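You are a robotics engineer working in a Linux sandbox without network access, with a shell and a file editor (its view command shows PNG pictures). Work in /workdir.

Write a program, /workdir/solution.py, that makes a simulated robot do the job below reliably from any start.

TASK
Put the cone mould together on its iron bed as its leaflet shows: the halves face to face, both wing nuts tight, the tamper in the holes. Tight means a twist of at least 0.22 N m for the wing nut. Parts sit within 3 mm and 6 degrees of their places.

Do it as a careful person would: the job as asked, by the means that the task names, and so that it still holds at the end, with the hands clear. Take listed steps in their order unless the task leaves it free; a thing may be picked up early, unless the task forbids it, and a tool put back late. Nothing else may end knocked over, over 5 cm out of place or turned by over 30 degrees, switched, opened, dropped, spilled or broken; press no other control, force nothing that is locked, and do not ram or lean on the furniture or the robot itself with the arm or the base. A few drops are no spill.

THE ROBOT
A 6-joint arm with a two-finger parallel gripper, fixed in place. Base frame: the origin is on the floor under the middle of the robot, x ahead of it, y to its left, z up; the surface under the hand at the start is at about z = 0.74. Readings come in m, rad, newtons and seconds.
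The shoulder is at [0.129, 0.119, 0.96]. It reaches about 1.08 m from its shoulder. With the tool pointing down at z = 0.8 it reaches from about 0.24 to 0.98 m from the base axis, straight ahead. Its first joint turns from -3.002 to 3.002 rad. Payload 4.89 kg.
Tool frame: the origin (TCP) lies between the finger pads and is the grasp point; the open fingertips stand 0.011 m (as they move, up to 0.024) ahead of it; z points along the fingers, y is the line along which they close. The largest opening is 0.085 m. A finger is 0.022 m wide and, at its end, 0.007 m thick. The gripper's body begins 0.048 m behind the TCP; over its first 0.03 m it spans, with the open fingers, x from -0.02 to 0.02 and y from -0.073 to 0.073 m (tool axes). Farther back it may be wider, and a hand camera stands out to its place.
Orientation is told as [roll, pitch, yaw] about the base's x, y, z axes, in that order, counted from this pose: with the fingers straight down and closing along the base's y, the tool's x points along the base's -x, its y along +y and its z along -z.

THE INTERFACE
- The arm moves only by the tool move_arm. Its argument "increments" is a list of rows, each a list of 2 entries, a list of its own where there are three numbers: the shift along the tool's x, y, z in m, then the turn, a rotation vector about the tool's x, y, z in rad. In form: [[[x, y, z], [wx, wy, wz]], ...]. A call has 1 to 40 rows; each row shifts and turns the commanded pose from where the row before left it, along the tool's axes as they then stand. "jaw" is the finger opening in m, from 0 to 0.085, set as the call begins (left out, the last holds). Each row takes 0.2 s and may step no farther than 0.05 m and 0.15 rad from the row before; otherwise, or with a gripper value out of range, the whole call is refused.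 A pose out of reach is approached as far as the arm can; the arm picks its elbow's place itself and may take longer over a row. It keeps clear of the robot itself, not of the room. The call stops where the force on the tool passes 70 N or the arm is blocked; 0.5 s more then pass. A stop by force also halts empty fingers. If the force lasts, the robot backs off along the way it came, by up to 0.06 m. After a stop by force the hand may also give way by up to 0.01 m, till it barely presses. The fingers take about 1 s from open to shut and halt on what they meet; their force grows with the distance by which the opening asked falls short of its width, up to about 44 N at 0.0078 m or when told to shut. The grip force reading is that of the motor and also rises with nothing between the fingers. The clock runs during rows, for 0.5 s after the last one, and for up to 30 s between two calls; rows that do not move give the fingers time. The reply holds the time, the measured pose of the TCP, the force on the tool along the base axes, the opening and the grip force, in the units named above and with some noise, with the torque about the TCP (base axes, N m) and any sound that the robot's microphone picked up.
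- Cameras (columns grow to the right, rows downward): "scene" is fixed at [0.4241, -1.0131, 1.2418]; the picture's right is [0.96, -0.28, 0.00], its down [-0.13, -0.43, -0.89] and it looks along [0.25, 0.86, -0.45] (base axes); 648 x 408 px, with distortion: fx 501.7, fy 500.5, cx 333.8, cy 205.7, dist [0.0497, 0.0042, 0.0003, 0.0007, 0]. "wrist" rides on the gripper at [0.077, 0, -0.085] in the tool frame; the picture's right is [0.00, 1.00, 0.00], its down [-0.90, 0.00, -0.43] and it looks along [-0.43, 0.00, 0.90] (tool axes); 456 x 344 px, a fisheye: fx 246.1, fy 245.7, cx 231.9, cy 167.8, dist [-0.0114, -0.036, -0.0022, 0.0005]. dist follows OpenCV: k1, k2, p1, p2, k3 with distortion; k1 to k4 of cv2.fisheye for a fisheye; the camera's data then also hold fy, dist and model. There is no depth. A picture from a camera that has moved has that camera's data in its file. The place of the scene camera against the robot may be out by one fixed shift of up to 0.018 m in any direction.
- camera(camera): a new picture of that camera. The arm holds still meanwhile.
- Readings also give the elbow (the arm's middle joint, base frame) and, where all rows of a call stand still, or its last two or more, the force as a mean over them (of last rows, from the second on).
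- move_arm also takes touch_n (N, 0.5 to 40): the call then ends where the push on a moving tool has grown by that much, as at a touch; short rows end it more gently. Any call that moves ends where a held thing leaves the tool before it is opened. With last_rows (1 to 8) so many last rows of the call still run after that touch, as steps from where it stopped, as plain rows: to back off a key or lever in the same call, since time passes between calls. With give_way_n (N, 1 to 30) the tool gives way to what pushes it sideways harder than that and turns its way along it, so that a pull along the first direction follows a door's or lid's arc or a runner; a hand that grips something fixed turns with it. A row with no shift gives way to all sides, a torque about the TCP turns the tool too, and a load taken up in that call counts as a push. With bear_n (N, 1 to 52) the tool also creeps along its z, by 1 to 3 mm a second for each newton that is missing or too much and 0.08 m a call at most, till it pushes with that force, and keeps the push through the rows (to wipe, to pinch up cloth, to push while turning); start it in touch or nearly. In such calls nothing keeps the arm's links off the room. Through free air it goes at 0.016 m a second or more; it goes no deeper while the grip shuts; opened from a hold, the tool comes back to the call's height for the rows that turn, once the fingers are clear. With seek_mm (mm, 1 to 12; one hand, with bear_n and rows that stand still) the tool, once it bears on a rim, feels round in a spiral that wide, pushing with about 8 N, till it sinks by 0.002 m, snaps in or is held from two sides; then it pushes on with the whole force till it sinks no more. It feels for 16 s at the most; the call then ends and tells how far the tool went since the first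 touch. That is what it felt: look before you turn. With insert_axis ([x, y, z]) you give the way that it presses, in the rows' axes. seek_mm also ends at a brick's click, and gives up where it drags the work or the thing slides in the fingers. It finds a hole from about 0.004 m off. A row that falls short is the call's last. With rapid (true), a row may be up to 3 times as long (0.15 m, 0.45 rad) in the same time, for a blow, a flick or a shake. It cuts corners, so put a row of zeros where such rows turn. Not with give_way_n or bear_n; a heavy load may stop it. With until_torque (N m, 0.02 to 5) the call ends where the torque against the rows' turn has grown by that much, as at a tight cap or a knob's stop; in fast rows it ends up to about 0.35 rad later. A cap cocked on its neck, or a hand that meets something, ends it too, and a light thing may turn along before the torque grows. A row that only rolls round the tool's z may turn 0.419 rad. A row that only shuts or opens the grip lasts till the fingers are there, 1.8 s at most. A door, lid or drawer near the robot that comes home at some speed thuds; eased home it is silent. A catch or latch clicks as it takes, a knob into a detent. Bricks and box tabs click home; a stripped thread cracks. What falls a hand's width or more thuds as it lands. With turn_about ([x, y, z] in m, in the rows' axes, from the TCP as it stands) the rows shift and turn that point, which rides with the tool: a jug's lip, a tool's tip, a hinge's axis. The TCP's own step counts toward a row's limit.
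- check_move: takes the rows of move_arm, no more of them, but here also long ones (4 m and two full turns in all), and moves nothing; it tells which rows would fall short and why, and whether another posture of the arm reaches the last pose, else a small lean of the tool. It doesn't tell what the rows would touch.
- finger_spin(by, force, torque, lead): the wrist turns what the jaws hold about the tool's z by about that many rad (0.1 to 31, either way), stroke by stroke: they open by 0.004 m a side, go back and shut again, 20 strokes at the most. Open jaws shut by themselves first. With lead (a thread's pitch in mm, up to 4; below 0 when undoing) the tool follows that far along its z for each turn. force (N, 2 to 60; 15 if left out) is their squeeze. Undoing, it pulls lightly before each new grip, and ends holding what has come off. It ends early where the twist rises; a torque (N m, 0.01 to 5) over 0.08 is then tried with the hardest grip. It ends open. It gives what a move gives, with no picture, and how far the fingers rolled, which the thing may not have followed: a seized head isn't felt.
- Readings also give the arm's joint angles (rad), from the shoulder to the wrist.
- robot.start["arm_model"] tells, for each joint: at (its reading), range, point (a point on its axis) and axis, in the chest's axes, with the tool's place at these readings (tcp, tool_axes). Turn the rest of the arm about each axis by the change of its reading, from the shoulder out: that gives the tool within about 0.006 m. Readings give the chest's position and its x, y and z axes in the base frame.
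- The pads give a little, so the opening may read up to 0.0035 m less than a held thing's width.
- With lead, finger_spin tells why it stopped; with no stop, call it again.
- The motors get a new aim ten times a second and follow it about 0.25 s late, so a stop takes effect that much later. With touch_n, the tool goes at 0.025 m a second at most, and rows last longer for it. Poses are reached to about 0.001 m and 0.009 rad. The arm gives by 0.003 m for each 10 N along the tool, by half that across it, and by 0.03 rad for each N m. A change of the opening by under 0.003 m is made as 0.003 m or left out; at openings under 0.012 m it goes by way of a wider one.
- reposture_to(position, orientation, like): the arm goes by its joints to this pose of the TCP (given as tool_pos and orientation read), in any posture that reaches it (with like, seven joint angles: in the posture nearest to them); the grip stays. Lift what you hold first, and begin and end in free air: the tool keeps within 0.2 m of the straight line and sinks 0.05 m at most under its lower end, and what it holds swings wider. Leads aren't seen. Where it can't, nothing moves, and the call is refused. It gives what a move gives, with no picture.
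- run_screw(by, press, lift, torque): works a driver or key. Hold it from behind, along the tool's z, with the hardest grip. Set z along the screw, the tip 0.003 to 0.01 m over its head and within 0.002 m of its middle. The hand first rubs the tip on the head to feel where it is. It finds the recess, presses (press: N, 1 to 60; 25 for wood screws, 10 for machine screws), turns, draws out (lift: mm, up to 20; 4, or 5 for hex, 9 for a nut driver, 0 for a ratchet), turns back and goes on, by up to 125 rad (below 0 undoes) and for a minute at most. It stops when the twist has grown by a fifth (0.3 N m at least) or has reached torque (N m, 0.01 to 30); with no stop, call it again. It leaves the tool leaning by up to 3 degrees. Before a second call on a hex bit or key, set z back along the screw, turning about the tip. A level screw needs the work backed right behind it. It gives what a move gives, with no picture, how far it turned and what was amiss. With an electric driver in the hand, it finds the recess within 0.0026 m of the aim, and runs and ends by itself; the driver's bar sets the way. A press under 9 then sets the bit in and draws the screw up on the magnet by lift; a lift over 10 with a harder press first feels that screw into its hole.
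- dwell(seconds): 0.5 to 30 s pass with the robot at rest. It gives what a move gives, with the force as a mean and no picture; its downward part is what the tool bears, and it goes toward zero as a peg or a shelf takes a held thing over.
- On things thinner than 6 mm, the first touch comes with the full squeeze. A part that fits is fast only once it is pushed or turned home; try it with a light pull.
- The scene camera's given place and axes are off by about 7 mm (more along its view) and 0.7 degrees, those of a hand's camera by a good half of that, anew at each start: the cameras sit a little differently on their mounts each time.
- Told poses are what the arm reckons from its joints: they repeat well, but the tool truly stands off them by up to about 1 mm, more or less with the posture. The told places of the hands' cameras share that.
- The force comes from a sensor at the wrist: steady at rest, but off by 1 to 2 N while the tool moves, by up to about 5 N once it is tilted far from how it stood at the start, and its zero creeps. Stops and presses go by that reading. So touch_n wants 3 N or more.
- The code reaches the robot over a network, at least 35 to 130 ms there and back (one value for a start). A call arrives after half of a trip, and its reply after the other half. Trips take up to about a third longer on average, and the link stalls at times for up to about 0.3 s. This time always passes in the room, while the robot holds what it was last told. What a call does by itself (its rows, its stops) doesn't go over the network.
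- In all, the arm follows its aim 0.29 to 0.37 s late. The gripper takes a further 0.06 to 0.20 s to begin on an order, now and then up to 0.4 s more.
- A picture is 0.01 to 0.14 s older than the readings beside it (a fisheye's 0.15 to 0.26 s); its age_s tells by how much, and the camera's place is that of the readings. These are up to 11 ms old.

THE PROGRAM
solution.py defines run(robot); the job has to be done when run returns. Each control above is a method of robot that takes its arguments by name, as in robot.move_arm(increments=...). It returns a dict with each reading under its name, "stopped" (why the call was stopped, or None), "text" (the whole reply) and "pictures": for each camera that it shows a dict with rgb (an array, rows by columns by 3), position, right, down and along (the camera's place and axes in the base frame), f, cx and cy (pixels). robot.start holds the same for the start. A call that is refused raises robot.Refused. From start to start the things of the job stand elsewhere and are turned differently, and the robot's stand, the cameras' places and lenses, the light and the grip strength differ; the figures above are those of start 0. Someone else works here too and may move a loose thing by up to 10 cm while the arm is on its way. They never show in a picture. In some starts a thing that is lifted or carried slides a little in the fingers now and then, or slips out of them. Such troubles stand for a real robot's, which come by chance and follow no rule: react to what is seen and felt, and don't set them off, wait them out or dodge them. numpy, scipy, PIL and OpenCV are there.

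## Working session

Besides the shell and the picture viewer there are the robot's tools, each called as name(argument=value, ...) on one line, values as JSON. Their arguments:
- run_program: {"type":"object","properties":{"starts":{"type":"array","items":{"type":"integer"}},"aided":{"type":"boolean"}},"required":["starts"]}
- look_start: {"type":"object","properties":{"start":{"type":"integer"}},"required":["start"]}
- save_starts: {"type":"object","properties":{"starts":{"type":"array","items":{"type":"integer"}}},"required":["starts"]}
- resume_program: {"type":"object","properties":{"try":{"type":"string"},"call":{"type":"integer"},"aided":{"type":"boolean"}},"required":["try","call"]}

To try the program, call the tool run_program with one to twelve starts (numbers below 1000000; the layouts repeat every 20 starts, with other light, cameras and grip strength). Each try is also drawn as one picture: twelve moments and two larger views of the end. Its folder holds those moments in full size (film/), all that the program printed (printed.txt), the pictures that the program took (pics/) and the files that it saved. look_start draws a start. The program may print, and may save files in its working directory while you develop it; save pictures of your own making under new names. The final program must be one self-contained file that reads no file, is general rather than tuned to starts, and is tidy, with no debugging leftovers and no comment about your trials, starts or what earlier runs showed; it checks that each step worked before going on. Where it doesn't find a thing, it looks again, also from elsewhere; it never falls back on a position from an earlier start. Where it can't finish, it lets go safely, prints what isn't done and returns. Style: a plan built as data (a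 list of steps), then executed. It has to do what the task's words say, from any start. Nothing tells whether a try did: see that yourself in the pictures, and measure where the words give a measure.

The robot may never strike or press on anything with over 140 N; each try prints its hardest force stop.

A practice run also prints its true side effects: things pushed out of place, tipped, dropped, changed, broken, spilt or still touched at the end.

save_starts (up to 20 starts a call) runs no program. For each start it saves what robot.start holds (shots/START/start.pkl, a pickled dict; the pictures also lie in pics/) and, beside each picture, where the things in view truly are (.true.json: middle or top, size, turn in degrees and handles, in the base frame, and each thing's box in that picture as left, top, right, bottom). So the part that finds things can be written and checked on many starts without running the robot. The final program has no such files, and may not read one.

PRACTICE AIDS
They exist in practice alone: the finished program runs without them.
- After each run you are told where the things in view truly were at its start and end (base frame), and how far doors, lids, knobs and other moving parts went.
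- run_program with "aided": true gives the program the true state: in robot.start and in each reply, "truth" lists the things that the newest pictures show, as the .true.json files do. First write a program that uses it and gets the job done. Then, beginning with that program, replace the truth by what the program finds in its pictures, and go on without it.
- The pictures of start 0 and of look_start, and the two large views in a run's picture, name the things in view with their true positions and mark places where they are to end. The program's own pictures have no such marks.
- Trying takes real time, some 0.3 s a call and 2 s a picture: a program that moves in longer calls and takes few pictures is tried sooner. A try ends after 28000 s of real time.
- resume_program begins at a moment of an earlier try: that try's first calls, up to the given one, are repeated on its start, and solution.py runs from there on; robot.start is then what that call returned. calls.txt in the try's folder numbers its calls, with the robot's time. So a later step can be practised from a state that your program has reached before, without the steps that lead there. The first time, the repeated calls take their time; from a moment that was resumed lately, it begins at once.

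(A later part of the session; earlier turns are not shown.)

run_program(starts=[500,509,510,511,512,513,514,515,516,517,518,519])

```text
start 500: the program ran to its end; ended at 1128 s after 460 calls; force stops 0; side effects: none; picture: runs/035_start500/film.png
truly, at the start (base frame, m): mould half middle [0.864, -0.247, 0.763], turned -113.0 degrees; end clamp middle [0.668, -0.332, 0.757], turned 66.0 degrees; mould half middle [0.68, -0.062, 0.763], turned 178.0 degrees; end clamp middle [0.865, -0.431, 0.757], turned -178.0 degrees; filling plate middle [0.571, -0.45, 0.745], turned -81.0 degrees; pin tamper middle [0.571, -0.141, 0.749], turned 88.0 degrees; wing nut middle [0.724, -0.508, 0.748], turned -52.0 degrees; wing nut middle [0.677, -0.409, 0.748], turned 125.0 degrees
truly, at the end (base frame, m): mould half middle [0.767, -0.34, 0.777], turned 90.0 degrees; end clamp middle [0.775, -0.413, 0.777], turned -90.0 degrees; end clamp middle [0.775, -0.268, 0.777], turned 90.0 degrees; filling plate middle [0.775, -0.341, 0.805], turned -90.0 degrees; pin tamper middle [0.775, -0.34, 0.802], turned -90.0 degrees; wing nut middle [0.775, -0.252, 0.821], turned -69.0 degrees; wing nut middle [0.775, -0.428, 0.821], turned 104.0 degrees
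While trying to lay the nuts and the tamper ready: the pin tamper is not where it was.
The mould is put together.

start 509: the program ran to its end; ended at 1253 s after 515 calls; force stops 0; side effects: none; picture: runs/035_start509/film.png
truly, at the start (base frame, m): mould half middle [0.119, 0.738, 0.763], turned 163.0 degrees; end clamp middle [0.413, 0.588, 0.757], turned -81.0 degrees; mould half middle [0.276, 0.739, 0.763], turned -124.0 degrees; end clamp middle [0.4, 0.878, 0.757], turned -61.0 degrees; filling plate middle [0.317, 0.581, 0.745], turned -44.0 degrees; pin tamper middle [0.235, 0.811, 0.749], turned -122.0 degrees; wing nut middle [0.574, 0.681, 0.748], turned -124.0 degrees; wing nut middle [0.333, 0.47, 0.748], turned 135.0 degrees
truly, at the end (base frame, m): end clamp middle [0.486, 0.68, 0.777], turned -45.0 degrees; mould half middle [0.429, 0.726, 0.777], turned 135.0 degrees; end clamp middle [0.383, 0.783, 0.777], turned 135.0 degrees; filling plate middle [0.435, 0.731, 0.805], turned 135.0 degrees; pin tamper middle [0.435, 0.732, 0.802], turned 135.0 degrees; wing nut middle [0.373, 0.794, 0.821], turned 179.0 degrees; wing nut middle [0.497, 0.67, 0.821], turned -6.0 degrees
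While trying to stand the second half before it: the arm stopped on its way (stopped in row 7: the held thing left the tool; the commanded pose is now the measured one).
While trying to screw on the second wing nut: the arm stopped on its way (stopped in row 10: the held thing left the tool; the commanded pose is now the measured one).
The mould is put together.

start 510: the program ran to its end; ended at 1251 s after 521 calls; force stops 0; side effects: none; picture: runs/035_start510/film.png
truly, at the start (base frame, m): mould half middle [0.185, 0.617, 0.763], turned -3.0 degrees; end clamp middle [0.475, 0.437, 0.757], turned 5.0 degrees; mould half middle [0.283, 0.452, 0.763], turned -39.0 degrees; end clamp middle [0.505, 0.73, 0.757], turned 0.0 degrees; filling plate middle [0.346, 0.46, 0.745], turned -45.0 degrees; pin tamper middle [0.368, 0.655, 0.757], turned -45.0 degrees; wing nut middle [0.452, 0.54, 0.748], turned -23.0 degrees; wing nut middle [0.59, 0.639, 0.748], turned -19.0 degrees
truly, at the end (base frame, m): end clamp middle [0.383, 0.713, 0.777], turned 135.0 degrees; mould half middle [0.429, 0.655, 0.777], turned 135.0 degrees; end clamp middle [0.486, 0.61, 0.777], turned -45.0 degrees; filling plate middle [0.434, 0.661, 0.805], turned 135.0 degrees; pin tamper middle [0.434, 0.661, 0.802], turned -45.0 degrees; wing nut middle [0.373, 0.723, 0.821], turned -93.0 degrees; wing nut middle [0.497, 0.599, 0.821], turned -73.0 degrees
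While trying to lay the nuts and the tamper ready: the wing nut is not where it was.
While trying to put on the filling plate: the arm stopped on its way (stopped in row 6: the held thing left the tool; the commanded pose is now the measured one).
While trying to screw on the first wing nut: the wing nut has slipped out of the fingers.
The mould is put together.

start 511: the program ran to its end; ended at 1057 s after 428 calls; force stops 0; side effects: none; picture: runs/035_start511/film.png
truly, at the start (base frame, m): mould half middle [0.163, 0.756, 0.763], turned 93.0 degrees; end clamp middle [0.473, 0.6, 0.757], turned -88.0 degrees; mould half middle [0.078, 0.569, 0.763], turned 163.0 degrees; end clamp middle [0.351, 0.62, 0.757], turned -9.0 degrees; filling plate middle [0.379, 0.497, 0.745], turned 8.0 degrees; pin tamper middle [0.19, 0.568, 0.749], turned 137.0 degrees; wing nut middle [0.399, 0.81, 0.748], turned 148.0 degrees; wing nut middle [0.434, 0.689, 0.748], turned 63.0 degrees
truly, at the end (base frame, m): mould half middle [0.29, 0.717, 0.777], turned -180.0 degrees; end clamp middle [0.363, 0.725, 0.777], turned 0.0 degrees; end clamp middle [0.218, 0.725, 0.777], turned 180.0 degrees; filling plate middle [0.291, 0.724, 0.805], turned 0.0 degrees; pin tamper middle [0.29, 0.724, 0.802], turned 0.0 degrees; wing nut middle [0.378, 0.725, 0.821], turned -149.0 degrees; wing nut middle [0.202, 0.725, 0.821], turned 180.0 degrees
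The mould is put together.

start 512: the program ran to its end; ended at 1087 s after 436 calls; force stops 0; side effects: none; picture: runs/035_start512/film.png
truly, at the start (base frame, m): mould half middle [0.366, 0.739, 0.763], turned 138.0 degrees; end clamp middle [0.579, 0.52, 0.757], turned 68.0 degrees; mould half middle [0.297, 0.696, 0.763], turned 127.0 degrees; end clamp middle [0.685, 0.576, 0.757], turned -120.0 degrees; filling plate middle [0.453, 0.465, 0.745], turned 124.0 degrees; pin tamper middle [0.461, 0.824, 0.753], turned 2.0 degrees; wing nut middle [0.44, 0.613, 0.748], turned -43.0 degrees; wing nut middle [0.292, 0.605, 0.748], turned -61.0 degrees
truly, at the end (base frame, m): mould half middle [0.535, 0.69, 0.777], turned 135.0 degrees; end clamp middle [0.592, 0.645, 0.777], turned -45.0 degrees; end clamp middle [0.49, 0.749, 0.777], turned 135.0 degrees; filling plate middle [0.541, 0.696, 0.805], turned -45.0 degrees; pin tamper middle [0.542, 0.696, 0.802], turned -45.0 degrees; wing nut middle [0.479, 0.759, 0.821], turned 96.0 degrees; wing nut middle [0.603, 0.634, 0.821], turned -9.0 degrees
The mould is put together.

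start 513: the program ran to its end; ended at 1283 s after 543 calls; force stops 0; side effects: none; picture: runs/035_start513/film.png
truly, at the start (base frame, m): mould half middle [0.318, 0.508, 0.763], turned 86.0 degrees; end clamp middle [0.783, 0.699, 0.757], turned 90.0 degrees; mould half middle [0.49, 0.493, 0.763], turned -85.0 degrees; end clamp middle [0.695, 0.707, 0.757], turned 145.0 degrees; filling plate middle [0.698, 0.391, 0.745], turned 3.0 degrees; pin tamper middle [0.678, 0.511, 0.749], turned -101.0 degrees; wing nut middle [0.461, 0.749, 0.748], turned 53.0 degrees; wing nut middle [0.774, 0.499, 0.748], turned -5.0 degrees; gift box middle [-0.01, 0.615, 0.777], turned 0.0 degrees; brass burner middle [0.11, 0.495, 0.768], turned 0.0 degrees; yellow pot middle [-0.012, 0.43, 0.762], turned 0.0 degrees; cork middle [0.07, 0.42, 0.75], turned 0.0 degrees; match holder middle [0.21, 0.495, 0.768], turned 0.0 degrees; cork middle [0.13, 0.42, 0.75], turned 0.0 degrees; sliding lid middle [0.203, 0.615, 0.75], turned 0.0 degrees; red pot middle [-0.088, 0.43, 0.762], turned 0.0 degrees
truly, at the end (base frame, m): end clamp middle [0.663, 0.625, 0.777], turned 0.0 degrees; mould half middle [0.59, 0.617, 0.777], turned -180.0 degrees; end clamp middle [0.518, 0.626, 0.777], turned 180.0 degrees; filling plate middle [0.59, 0.625, 0.805], turned 0.0 degrees; pin tamper middle [0.591, 0.625, 0.802], turned 0.0 degrees; wing nut middle [0.678, 0.625, 0.821], turned -111.0 degrees; wing nut middle [0.502, 0.625, 0.821], turned 78.0 degrees; gift box middle [-0.01, 0.615, 0.777], turned 0.0 degrees; brass burner middle [0.11, 0.495, 0.768], turned 0.0 degrees; yellow pot middle [-0.012, 0.43, 0.762], turned 0.0 degrees; cork middle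 [0.07, 0.42, 0.75], turned 0.0 degrees; match holder middle [0.21, 0.495, 0.768], turned 0.0 degrees; cork middle [0.13, 0.42, 0.75], turned 0.0 degrees; sliding lid middle [0.203, 0.615, 0.75], turned 0.0 degrees; red pot middle [-0.088, 0.43, 0.762], turned 0.0 degrees; cork middle [0.19, 0.42, 0.75], turned 0.0 degrees
While trying to put on the filling plate: the arm stopped on its way (stopped in row 4: the held thing left the tool; the commanded pose is now the measured one).
While trying to screw on the second wing nut: the wing nut has slipped out of the fingers.
The mould is put together.

start 514: the program ran to its end; ended at 1122 s after 452 calls; force stops 0; side effects: none; picture: runs/035_start514/film.png
truly, at the start (base frame, m): mould half middle [0.145, 0.747, 0.763], turned 53.0 degrees; end clamp middle [0.577, 0.733, 0.757], turned -131.0 degrees; mould half middle [0.331, 0.678, 0.763], turned 154.0 degrees; end clamp middle [0.592, 0.586, 0.757], turned 61.0 degrees; filling plate middle [0.427, 0.514, 0.745], turned -13.0 degrees; pin tamper middle [0.288, 0.817, 0.768], turned -25.0 degrees; wing nut middle [0.456, 0.792, 0.748], turned -123.0 degrees; wing nut middle [0.417, 0.676, 0.748], turned -59.0 degrees; cork middle [0.085, 0.792, 0.75], turned -45.0 degrees; cork middle [0.042, 0.834, 0.75], turned -45.0 degrees; match holder middle [0.11, 0.873, 0.768], turned -45.0 degrees
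truly, at the end (base frame, m): end clamp middle [0.521, 0.645, 0.777], turned -45.0 degrees; mould half middle [0.465, 0.69, 0.777], turned 135.0 degrees; end clamp middle [0.419, 0.748, 0.777], turned 135.0 degrees; filling plate middle [0.47, 0.697, 0.805], turned 135.0 degrees; pin tamper middle [0.47, 0.697, 0.802], turned 135.0 degrees; wing nut middle [0.532, 0.634, 0.821], turned -177.0 degrees; wing nut middle [0.408, 0.759, 0.821], turned 124.0 degrees; cork middle [0.085, 0.792, 0.75], turned -45.0 degrees; cork middle [0.042, 0.834, 0.75], turned -45.0 degrees; match holder middle [0.11, 0.873, 0.768], turned -45.0 degrees
While trying to put on the second end clamp: the end clamp is not where it was.
While trying to screw on the second wing nut: the wing nut is not between the pads as it should be.
The mould is put together.

start 515: the program ran to its end; ended at 1060 s after 435 calls; force stops 0; side effects: none; picture: runs/035_start515/film.png
truly, at the start (base frame, m): mould half middle [0.139, 0.525, 0.763], turned 119.0 degrees; end clamp middle [0.379, 0.63, 0.757], turned 61.0 degrees; mould half middle [0.375, 0.814, 0.763], turned 8.0 degrees; end clamp middle [0.46, 0.704, 0.757], turned -6.0 degrees; filling plate middle [0.384, 0.516, 0.745], turned 9.0 degrees; pin tamper middle [0.158, 0.614, 0.749], turned -177.0 degrees; wing nut middle [0.052, 0.838, 0.748], turned -5.0 degrees; wing nut middle [0.237, 0.832, 0.748], turned 142.0 degrees; cork middle [-0.05, 0.52, 0.75], turned 0.0 degrees; match holder middle [-0.09, 0.595, 0.768], turned 0.0 degrees; cork middle [-0.11, 0.52, 0.75], turned 0.0 degrees; cork middle [-0.17, 0.52, 0.75], turned 0.0 degrees; brass burner middle [-0.19, 0.595, 0.768], turned 0.0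 degrees; sliding lid middle [-0.097, 0.715, 0.75], turned 0.0 degrees; cork middle [-0.23, 0.52, 0.75], turned 0.0 degrees
truly, at the end (base frame, m): mould half middle [0.29, 0.717, 0.777], turned -180.0 degrees; end clamp middle [0.218, 0.725, 0.777], turned 180.0 degrees; end clamp middle [0.363, 0.725, 0.777], turned 0.0 degrees; filling plate middle [0.29, 0.725, 0.805], turned 180.0 degrees; pin tamper middle [0.291, 0.725, 0.802], turned 0.0 degrees; wing nut middle [0.202, 0.725, 0.821], turned 105.0 degrees; wing nut middle [0.378, 0.725, 0.821], turned -69.0 degrees; cork middle [-0.05, 0.52, 0.75], turned 0.0 degrees; match holder middle [-0.09, 0.595, 0.768], turned 0.0 degrees; cork middle [-0.11, 0.52, 0.75], turned 0.0 degrees; cork middle [-0.17, 0.52, 0.75], turned 0.0 degrees; brass burner middle [-0.19, 0.595, 0.768], turned 0.0 degrees; sliding lid middle [-0.097, 0.715, 0.75], turned 0.0 degrees; cork middle [-0.23, 0.52, 0.75], turned 0.0 degrees
The mould is put together.

start 516: the program ran to its end; ended at 1516 s after 625 calls; force stops 0; side effects: none; picture: runs/035_start516/film.png
truly, at the start (base frame, m): mould half middle [0.277, 0.621, 0.763], turned -174.0 degrees; end clamp middle [0.484, 0.489, 0.757], turned 34.0 degrees; mould half middle [0.6, 0.683, 0.763], turned 121.0 degrees; end clamp middle [0.659, 0.499, 0.757], turned -73.0 degrees; filling plate middle [0.385, 0.449, 0.745], turned 123.0 degrees; pin tamper middle [0.389, 0.835, 0.749], turned 49.0 degrees; wing nut middle [0.424, 0.612, 0.748], turned -164.0 degrees; wing nut middle [0.457, 0.726, 0.748], turned 89.0 degrees
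truly, at the end (base frame, m): end clamp middle [0.593, 0.574, 0.777], turned -45.0 degrees; mould half middle [0.535, 0.62, 0.777], turned 135.0 degrees; end clamp middle [0.49, 0.678, 0.777], turned 135.0 degrees; filling plate middle [0.54, 0.625, 0.805], turned -45.0 degrees; pin tamper middle [0.541, 0.626, 0.802], turned -45.0 degrees; wing nut middle [0.478, 0.688, 0.821], turned 113.0 degrees; wing nut middle [0.603, 0.564, 0.821], turned 173.0 degrees
While trying to lay the nuts and the tamper ready: the wing nut is not between the pads as it should be.
While trying to lay the nuts and the tamper ready: the wing nut has slipped out of the fingers.
While trying to lay the nuts and the tamper ready: the wing nut is not between the pads as it should be.
While trying to lay the nuts and the tamper ready: the arm stopped on its way (stopped in row 5: the held thing left the tool; the commanded pose is now the measured one).
While trying to lay the nuts and the tamper ready: the arm stopped on its way (stopped in row 5: the held thing left the tool; the commanded pose is now the measured one).
While trying to screw on the second wing nut: the wing nut is not between the pads as it should be.
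While trying to screw on the second wing nut: the wing nut has slipped out of the fingers.
While trying to stand the tamper in the holes: the pin tamper has slipped out of the fingers.
The mould is put together.

start 517: the program ran to its end; ended at 1166 s after 437 calls; force stops 0; side effects: none; picture: runs/035_start517/film.png
truly, at the start (base frame, m): mould half middle [0.761, 0.378, 0.763], turned 92.0 degrees; end clamp middle [0.816, 0.008, 0.757], turned -154.0 degrees; mould half middle [0.863, 0.29, 0.763], turned -2.0 degrees; end clamp middle [0.807, 0.22, 0.757], turned 154.0 degrees; filling plate middle [0.715, 0.099, 0.745], turned -84.0 degrees; pin tamper middle [1.013, 0.12, 0.749], turned -87.0 degrees; wing nut middle [0.857, 0.105, 0.748], turned 68.0 degrees; wing nut middle [0.938, -0.025, 0.748], turned -70.0 degrees
truly, at the end (base frame, m): end clamp middle [0.925, 0.233, 0.777], turned 90.0 degrees; mould half middle [0.917, 0.159, 0.777], turned 90.0 degrees; end clamp middle [0.925, 0.087, 0.777], turned -90.0 degrees; filling plate middle [0.925, 0.159, 0.805], turned -90.0 degrees; pin tamper middle [0.925, 0.16, 0.802], turned -90.0 degrees; wing nut middle [0.925, 0.248, 0.821], turned -46.0 degrees; wing nut middle [0.925, 0.072, 0.821], turned 76.0 degrees
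The mould is put together.

start 518: the program ran to its end; ended at 1326 s after 558 calls; force stops 0; side effects: none; picture: runs/035_start518/film.png
truly, at the start (base frame, m): mould half middle [0.299, 0.706, 0.763], turned 55.0 degrees; end clamp middle [0.566, 0.509, 0.757], turned 97.0 degrees; mould half middle [0.494, 0.819, 0.763], turned 38.0 degrees; end clamp middle [0.71, 0.602, 0.757], turned 141.0 degrees; filling plate middle [0.441, 0.496, 0.745], turned -54.0 degrees; pin tamper middle [0.356, 0.844, 0.749], turned -174.0 degrees; wing nut middle [0.236, 0.775, 0.748], turned 172.0 degrees; wing nut middle [0.428, 0.687, 0.748], turned 57.0 degrees
truly, at the end (base frame, m): end clamp middle [0.49, 0.748, 0.777], turned 135.0 degrees; mould half middle [0.535, 0.69, 0.777], turned 135.0 degrees; end clamp middle [0.593, 0.645, 0.777], turned -45.0 degrees; filling plate middle [0.541, 0.696, 0.805], turned 135.0 degrees; pin tamper middle [0.541, 0.696, 0.802], turned -45.0 degrees; wing nut middle [0.479, 0.759, 0.821], turned -88.0 degrees; wing nut middle [0.603, 0.634, 0.821], turned -129.0 degrees
While trying to screw on the second wing nut: the arm stopped on its way (stopped in row 5: the held thing left the tool; the commanded pose is now the measured one).
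While trying to screw on the second wing nut: the wing nut has slipped out of the fingers.
The mould is put together.

start 519: the program ran to its end; ended at 5862 s after 1821 calls; force stops 0; side effects: none; picture: runs/035_start519/film.png
truly, at the start (base frame, m): mould half middle [0.395, 0.606, 0.763], turned 168.0 degrees; end clamp middle [0.57, 0.622, 0.757], turned 17.0 degrees; mould half middle [0.198, 0.696, 0.763], turned -105.0 degrees; end clamp middle [0.575, 0.745, 0.757], turned -114.0 degrees; filling plate middle [0.337, 0.52, 0.745], turned -57.0 degrees; pin tamper middle [0.322, 0.955, 0.749], turned -1.0 degrees; wing nut middle [0.26, 0.774, 0.748], turned -84.0 degrees; wing nut middle [0.494, 0.784, 0.748], turned -17.0 degrees
truly, at the end (base frame, m): mould half middle [0.429, 0.726, 0.777], turned 135.0 degrees; end clamp middle [0.487, 0.681, 0.777], turned -45.0 degrees; mould half middle [0.441, 0.737, 0.777], turned -45.0 degrees; end clamp middle [0.384, 0.783, 0.777], turned 135.0 degrees; filling plate middle [0.435, 0.732, 0.805], turned 135.0 degrees; pin tamper middle [0.308, 0.86, 0.775], turned -135.0 degrees; wing nut middle [0.373, 0.794, 0.822], turned -58.0 degrees
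While trying to lay the nuts and the tamper ready: the wing nut has slipped out of the fingers.
While trying to lay the nuts and the tamper ready: the wing nut is not where it was.
While trying to lay the nuts and the tamper ready: the wing nut is not where it was.
While trying to screw on the first wing nut: the arm stopped on its way (stopped in row 24: the held thing left the tool; the commanded pose is now the measured one).
While trying to screw on the second wing nut: the part was not found.
While trying to screw on the second wing nut: the part was not found.
While trying to screw on the second wing nut: the part was not found.
While trying to screw on the second wing nut: the part was not found.
While trying to screw on the second wing nut: the part was not found.
While trying to screw on the second wing nut: the part was not found.
While trying to screw on the second wing nut: the part was not found.
While trying to screw on the second wing nut: the part was not found.
While trying to screw on the second wing nut: the part was not found.
While trying to screw on the second wing nut: the part was not found.
While trying to screw on the second wing nut: the part was not found.
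While trying to screw on the second wing nut: the part was not found.
While trying to screw on the second wing nut: the part was not found.
While trying to screw on the second wing nut: the part was not found.
While trying to screw on the second wing nut: the part was not found.
While trying to screw on the second wing nut: the part was not found.
While trying to screw on the second wing nut: the part was not found.
While trying to screw on the second wing nut: the part was not found.
While trying to screw on the second wing nut: the part was not found.
While trying to screw on the second wing nut: the part was not found.
Not done: screw on the second wing nut; tighten both wing nuts; stand the tamper in the holes; take the hand away.
```

View /workdir/runs/035_start519/film.png

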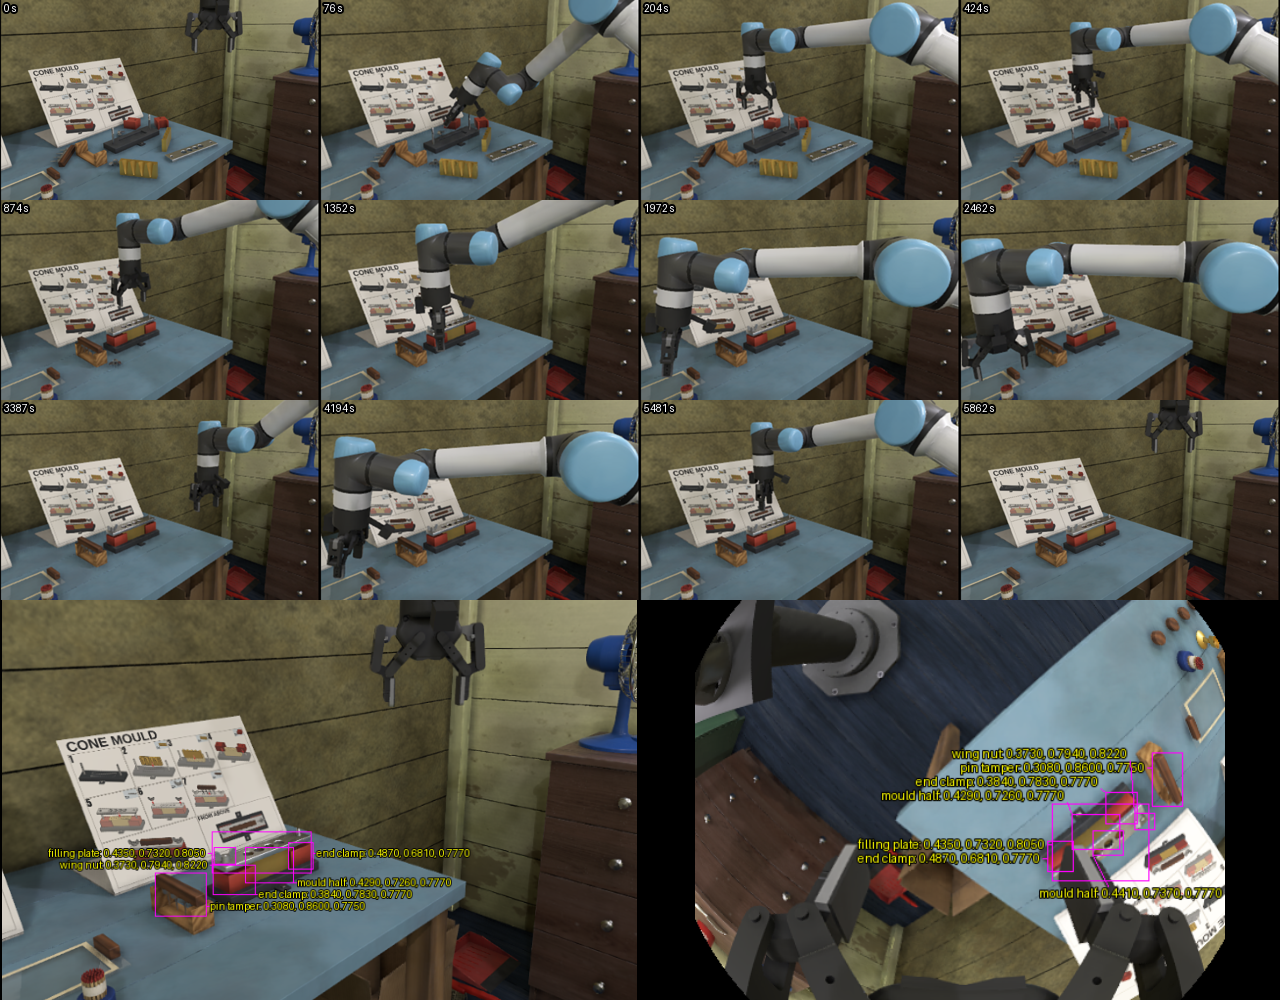

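```bash
cd /workdir/runs/035_start519; ls; ls pics | wc -l; ls pics | head -8; head -5 calls.txt | cut -c1-250; grep -n -i "left the tool" calls.txt | cut -c1-250
```

```text
calls.txt
film
film.png
pics
printed.txt
solution.py
1646
000_scene.json
000_scene.png
000_wrist.json
000_wrist.png
001_scene.json
001_scene.png
003_wrist.json
003_wrist.png
1 0.1 s camera
2 3.7 s move_arm
3 3.8 s camera
4 6.9 s move_arm
5 7.0 s camera
```

```bash
cd /workdir/runs/035_start519; cat printed.txt | head -5; awk '$2>780 && $2<1150' calls.txt | awk '{printf "%s:%s:%s ", $1,$2,substr($4,1,3)}'; echo; cat pics/003_wrist.json | head -c 700; ls film
```

```text
While trying to lay the nuts and the tamper ready: the wing nut has slipped out of the fingers.
While trying to lay the nuts and the tamper ready: the wing nut is not where it was.
While trying to lay the nuts and the tamper ready: the wing nut is not where it was.
While trying to screw on the first wing nut: the arm stopped on its way (stopped in row 24: the held thing left the tool; the commanded pose is now the measured one).
While trying to screw on the second wing nut: the part was not found.
280:782.2:mov 281:784.3:mov 282:788.0:mov 283:788.2:cam 284:791.3:mov 285:791.5:cam 286:795.6:mov 287:795.7:cam 288:797.1:mov 289:799.6:mov 290:800.8:mov 291:802.4:mov 292:804.1:mov 293:804.3:cam 294:805.8:mov 295:811.5:mov 296:811.6:cam 297:814.1:mov 298:820.0:mov 299:821.6:mov 300:823.2:mov 301:827.2:mov 302:827.4:cam 303:830.5:mov 304:830.7:cam 305:834.1:mov 306:834.2:cam 307:837.4:mov 308:837.5:cam 309:842.6:mov 310:842.7:cam 311:844.1:mov 312:847.0:mov 313:848.2:mov 314:849.8:mov 315:851.5:mov 316:851.7:cam 317:853.2:mov 318:860.6:mov 319:860.7:cam 320:863.5:mov 321:866.9:mov 322:868.5:mov 323:870.1:mov 324:873.9:mov 325:874.0:cam 326:877.2:mov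 327:877.4:cam 328:895.1:mov 329:895.2:cam 330:896.7:mov 331:900.1:mov 332:901.3:mov 333:902.6:mov 334:903.8:mov 335:903.9:cam 336:905.4:mov 337:911.9:mov 338:913.1:dwe 339:914.2:dwe 340:915.8:mov 341:919.9:mov 342:920.1:cam 343:923.4:mov 344:923.5:cam 345:926.9:mov 346:927.0:cam 347:933.7:mov 348:933.8:cam 349:937.8:mov 350:937.9:cam 351:942.2:mov 352:942.3:cam 353:946.3:mov 354:946.5:cam 355:950.7:mov 356:950.8:cam 357:954.8:mov 358:954.9:cam 359:962.0:mov 360:962.1:cam 361:965.7:mov 362:965.8:cam 363:969.2:mov 364:969.3:cam 365:973.3:mov 366:973.4:cam 367:977.4:mov 368:977.6:cam 369:981.6:mov 370:981.7:cam 371:1016.1:mov 372:1016.2:cam 373:1020.3:mov 374:1020.4:cam 375:1027.0:mov 376:1027.1:cam 377:1031.1:mov 378:1031.2:cam 379:1037.8:mov 380:1038.0:cam 381:1042.0:mov 382:1042.1:cam 383:1046.7:mov 384:1046.9:cam 385:1050.5:mov 386:1050.6:cam 387:1056.0:mov 388:1056.1:cam 389:1060.1:mov 390:1060.2:cam 391:1066.8:mov 392:1067.0:cam 393:1070.9:mov 394:1071.1:cam 395:1091.2:mov 396:1091.3:cam 397:1094.0:mov 398:1094.2:cam 399:1096.3:mov 400:1096.4:cam 401:1104.4:mov 402:1104.5:cam 403:1107.3:mov 404:1107.4:cam 405:1111.4:mov 406:1111.5:cam 407:1146.8:mov 408:1146.9:cam 
{"position": [0.3339, 0.5808, 1.1097], "right": [-0.9057, 0.4241, -0.0022], "down": [0.3825, 0.8189, 0.4278], "along": [0.1832, 0.3866, -0.9038], "f": 246.1, "cx": 231.9, "cy": 167.8, "fy": 245.7, "dist": [-0.0114, -0.036, -0.0022, 0.0005], "model": "fisheye", "age_s": 0.214}00_0s.png
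01_76s.png
02_204s.png
03_424s.png
04_874s.png
05_1352s.png
06_1972s.png
07_2462s.png
08_3387s.png
09_4194s.png
10_5481s.png
11_5862s.png
```

```bash
cd /workdir/dev; cat > t41.py <<'E'
import sys,glob,cv2,numpy as np
d=glob.glob('/workdir/runs/%s*'%sys.argv[1])[0]; z=float(sys.argv[3]); cols=int(sys.argv[4]) if len(sys.argv)>4 else 4
ims=[]
for n in sys.argv[2].split(','):
    im=cv2.resize(cv2.imread(d+'/pics/%03d_wrist.png'%int(n)),None,fx=z,fy=z,interpolation=cv2.INTER_CUBIC); cv2.putText(im,n,(4,16),0,.55,(0,255,255),1,cv2.LINE_AA); ims.append(im)
while len(ims)%cols: ims.append(ims[0]*0)
cv2.imwrite('/workdir/v/a.png',np.vstack([np.hstack(ims[i:i+cols]) for i in range(0,len(ims),cols)]))
E
python t41.py 035_start519 329,335,342,344,346,348,350,352,354,356,358,360 1
```

```text
[ WARN:0@0.006] global loadsave.cpp:275 findDecoder imread_('/workdir/runs/035_start519/pics/329_wrist.png'): can't open/read file: check file path/integrity
Traceback (most recent call last):
  File "/workdir/dev/t41.py", line 5, in <module>
    im=cv2.resize(cv2.imread(d+'/pics/%03d_wrist.png'%int(n)),None,fx=z,fy=z,interpolation=cv2.INTER_CUBIC); cv2.putText(im,n,(4,16),0,.55,(0,255,255),1,cv2.LINE_AA); ims.append(im)
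cv2.error: OpenCV(4.12.0) /io/opencv/modules/imgproc/src/resize.cpp:4208: error: (-215:Assertion failed) !ssize.empty() in function 'resize'
```

View /workdir/v/a.png

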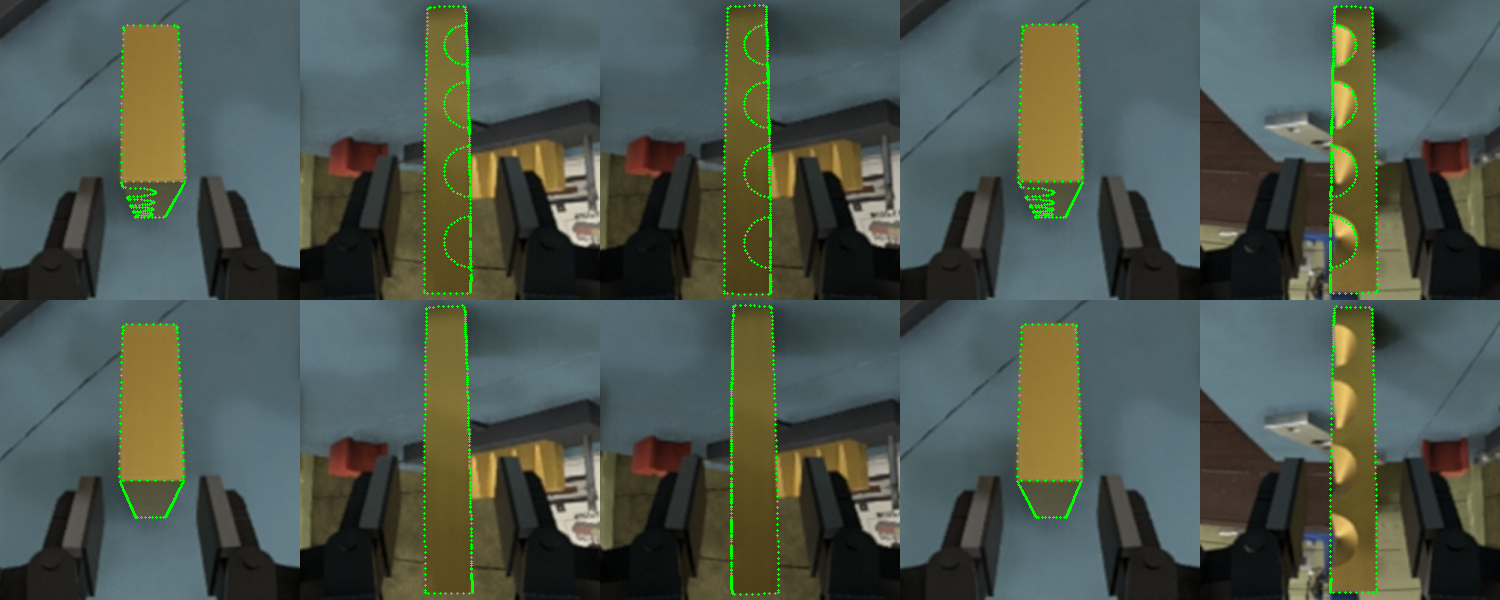

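```bash
cd /workdir/runs/035_start519; ls pics/*.png | sed 's/pics.//; s/_wrist.png//' | sort -n | head -130 | tr '\n' ' '; echo; grep -c camera calls.txt; ls pics/*.png | wc -l; grep camera calls.txt | head -130 | awk '{printf "%s ", $1}'
```

```text
000 000_scene.png 001_scene.png 003 006 008 011 013 016 018 021 023 026 028 031 034 041 047 050 052 055 060 062 065 068 070 072 076 078 080 083 085 087 090 092 094 097 099 101 104 108 110 112 115 117 119 122 124 126 128 131 133 135 137 140 142 144 146 149 151 153 155 158 160 162 164 166 169 171 173 176 178 180 182 184 186 189 191 193 196 198 200 202 209 212 218 220 222 225 231 234 244 246 248 254 257 265 267 283 285 287 293 296 300 302 307 309 320 322 324 330 333 340 342 344 346 348 354 357 364 366 368 374 382 384 386 388 390 392 394 
821
823
1 3 5 7 9 11 13 15 17 19 21 23 25 27 33 38 40 42 44 48 50 52 54 56 58 60 62 64 66 68 70 72 74 76 78 80 82 84 88 90 92 94 96 98 100 102 104 106 108 110 112 114 116 118 120 122 124 126 128 130 132 134 136 138 140 142 144 146 148 150 152 154 156 158 160 162 164 166 168 170 172 178 181 187 189 191 193 199 202 211 213 215 221 224 231 233 248 250 252 258 261 264 266 271 273 283 285 287 293 296 302 304 306 308 310 316 319 325 327 329 335 342 344 346 348 350 352 354 356 358 
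```

```bash
cd /workdir/dev; cat > t41.py <<'E'
import sys,glob,cv2,os,numpy as np
d=glob.glob('/workdir/runs/%s*'%sys.argv[1])[0]; z=float(sys.argv[3]); cols=int(sys.argv[4]) if len(sys.argv)>4 else 4
files=sorted((f for f in glob.glob(d+'/pics/*.png') if not os.path.basename(f).startswith('000_')),key=lambda f:int(os.path.basename(f).split('_')[0]))
calls=[int(l.split()[0]) for l in open(d+'/calls.txt') if 'camera' in l]; F=dict(zip(calls,files))
ims=[]
a=sys.argv[2]
for n in ([c for c in calls if int(a.split('-')[0])<=c<=int(a.split('-')[1])] if '-' in a else map(int,a.split(','))):
    im=cv2.resize(cv2.imread(F[n]),None,fx=z,fy=z,interpolation=cv2.INTER_CUBIC); cv2.putText(im,str(n),(4,16),0,.55,(0,255,255),1,cv2.LINE_AA); ims.append(im)
while len(ims)%cols: ims.append(ims[0]*0)
cv2.imwrite('/workdir/v/a.png',np.vstack([np.hstack(ims[i:i+cols]) for i in range(0,len(ims),cols)]))
E
python t41.py 035_start519 329-360 1
```

```text
(no output)
```

View /workdir/v/a.png

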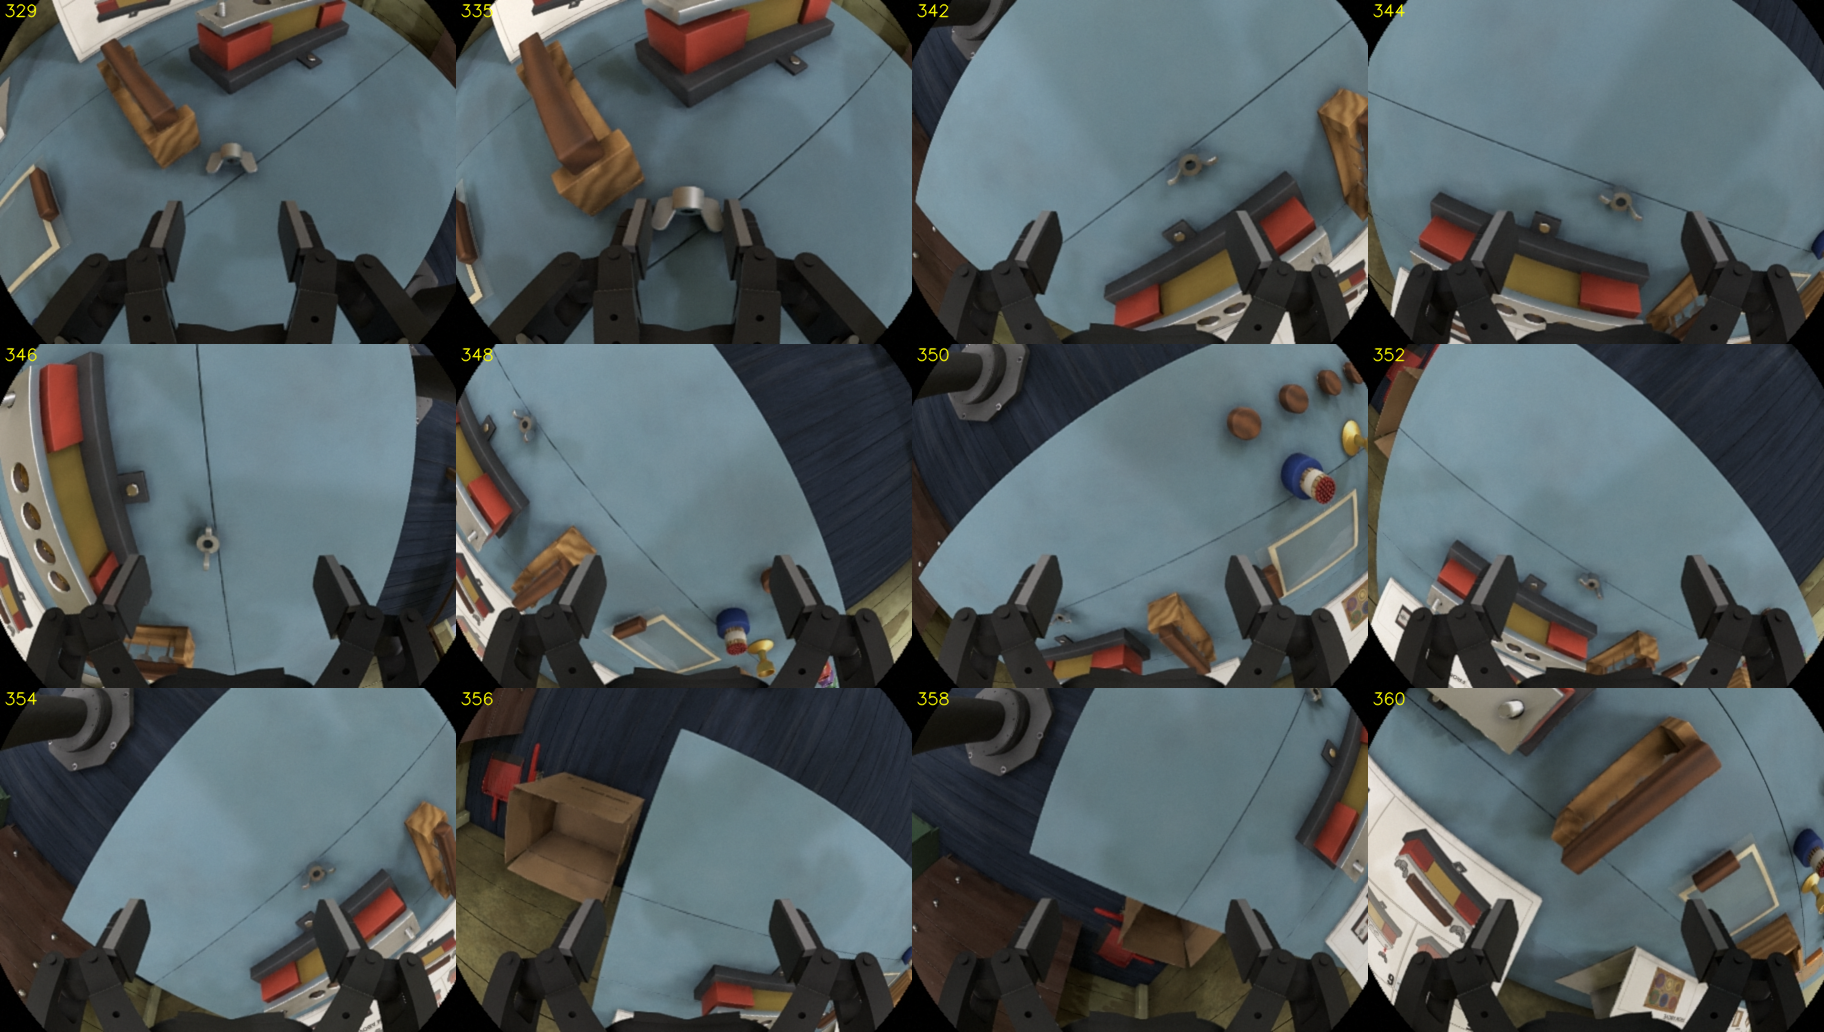

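```bash
cd /workdir/dev; python t41.py 035_start519 23-62 0.9 5; awk '$1>24 && $1<52' ../runs/035_start519/calls.txt | awk '{printf "%s:%s:%s ", $1,$2,substr($4,1,3)}'
```

```text
25:41.5:cam 26:75.5:mov 27:75.6:cam 28:77.0:mov 29:79.8:mov 30:81.0:mov 31:82.5:mov 32:83.5:mov 33:83.6:cam 34:84.4:mov 35:85.5:dwe 36:87.7:mov 37:91.5:mov 38:91.7:cam 39:95.0:mov 40:95.1:cam 41:98.5:mov 42:98.6:cam 43:106.6:mov 44:106.8:cam 45:108.4:dwe 46:110.0:mov 47:112.3:mov 48:112.5:cam 49:115.0:mov 50:115.1:cam 51:118.5:mov 
```

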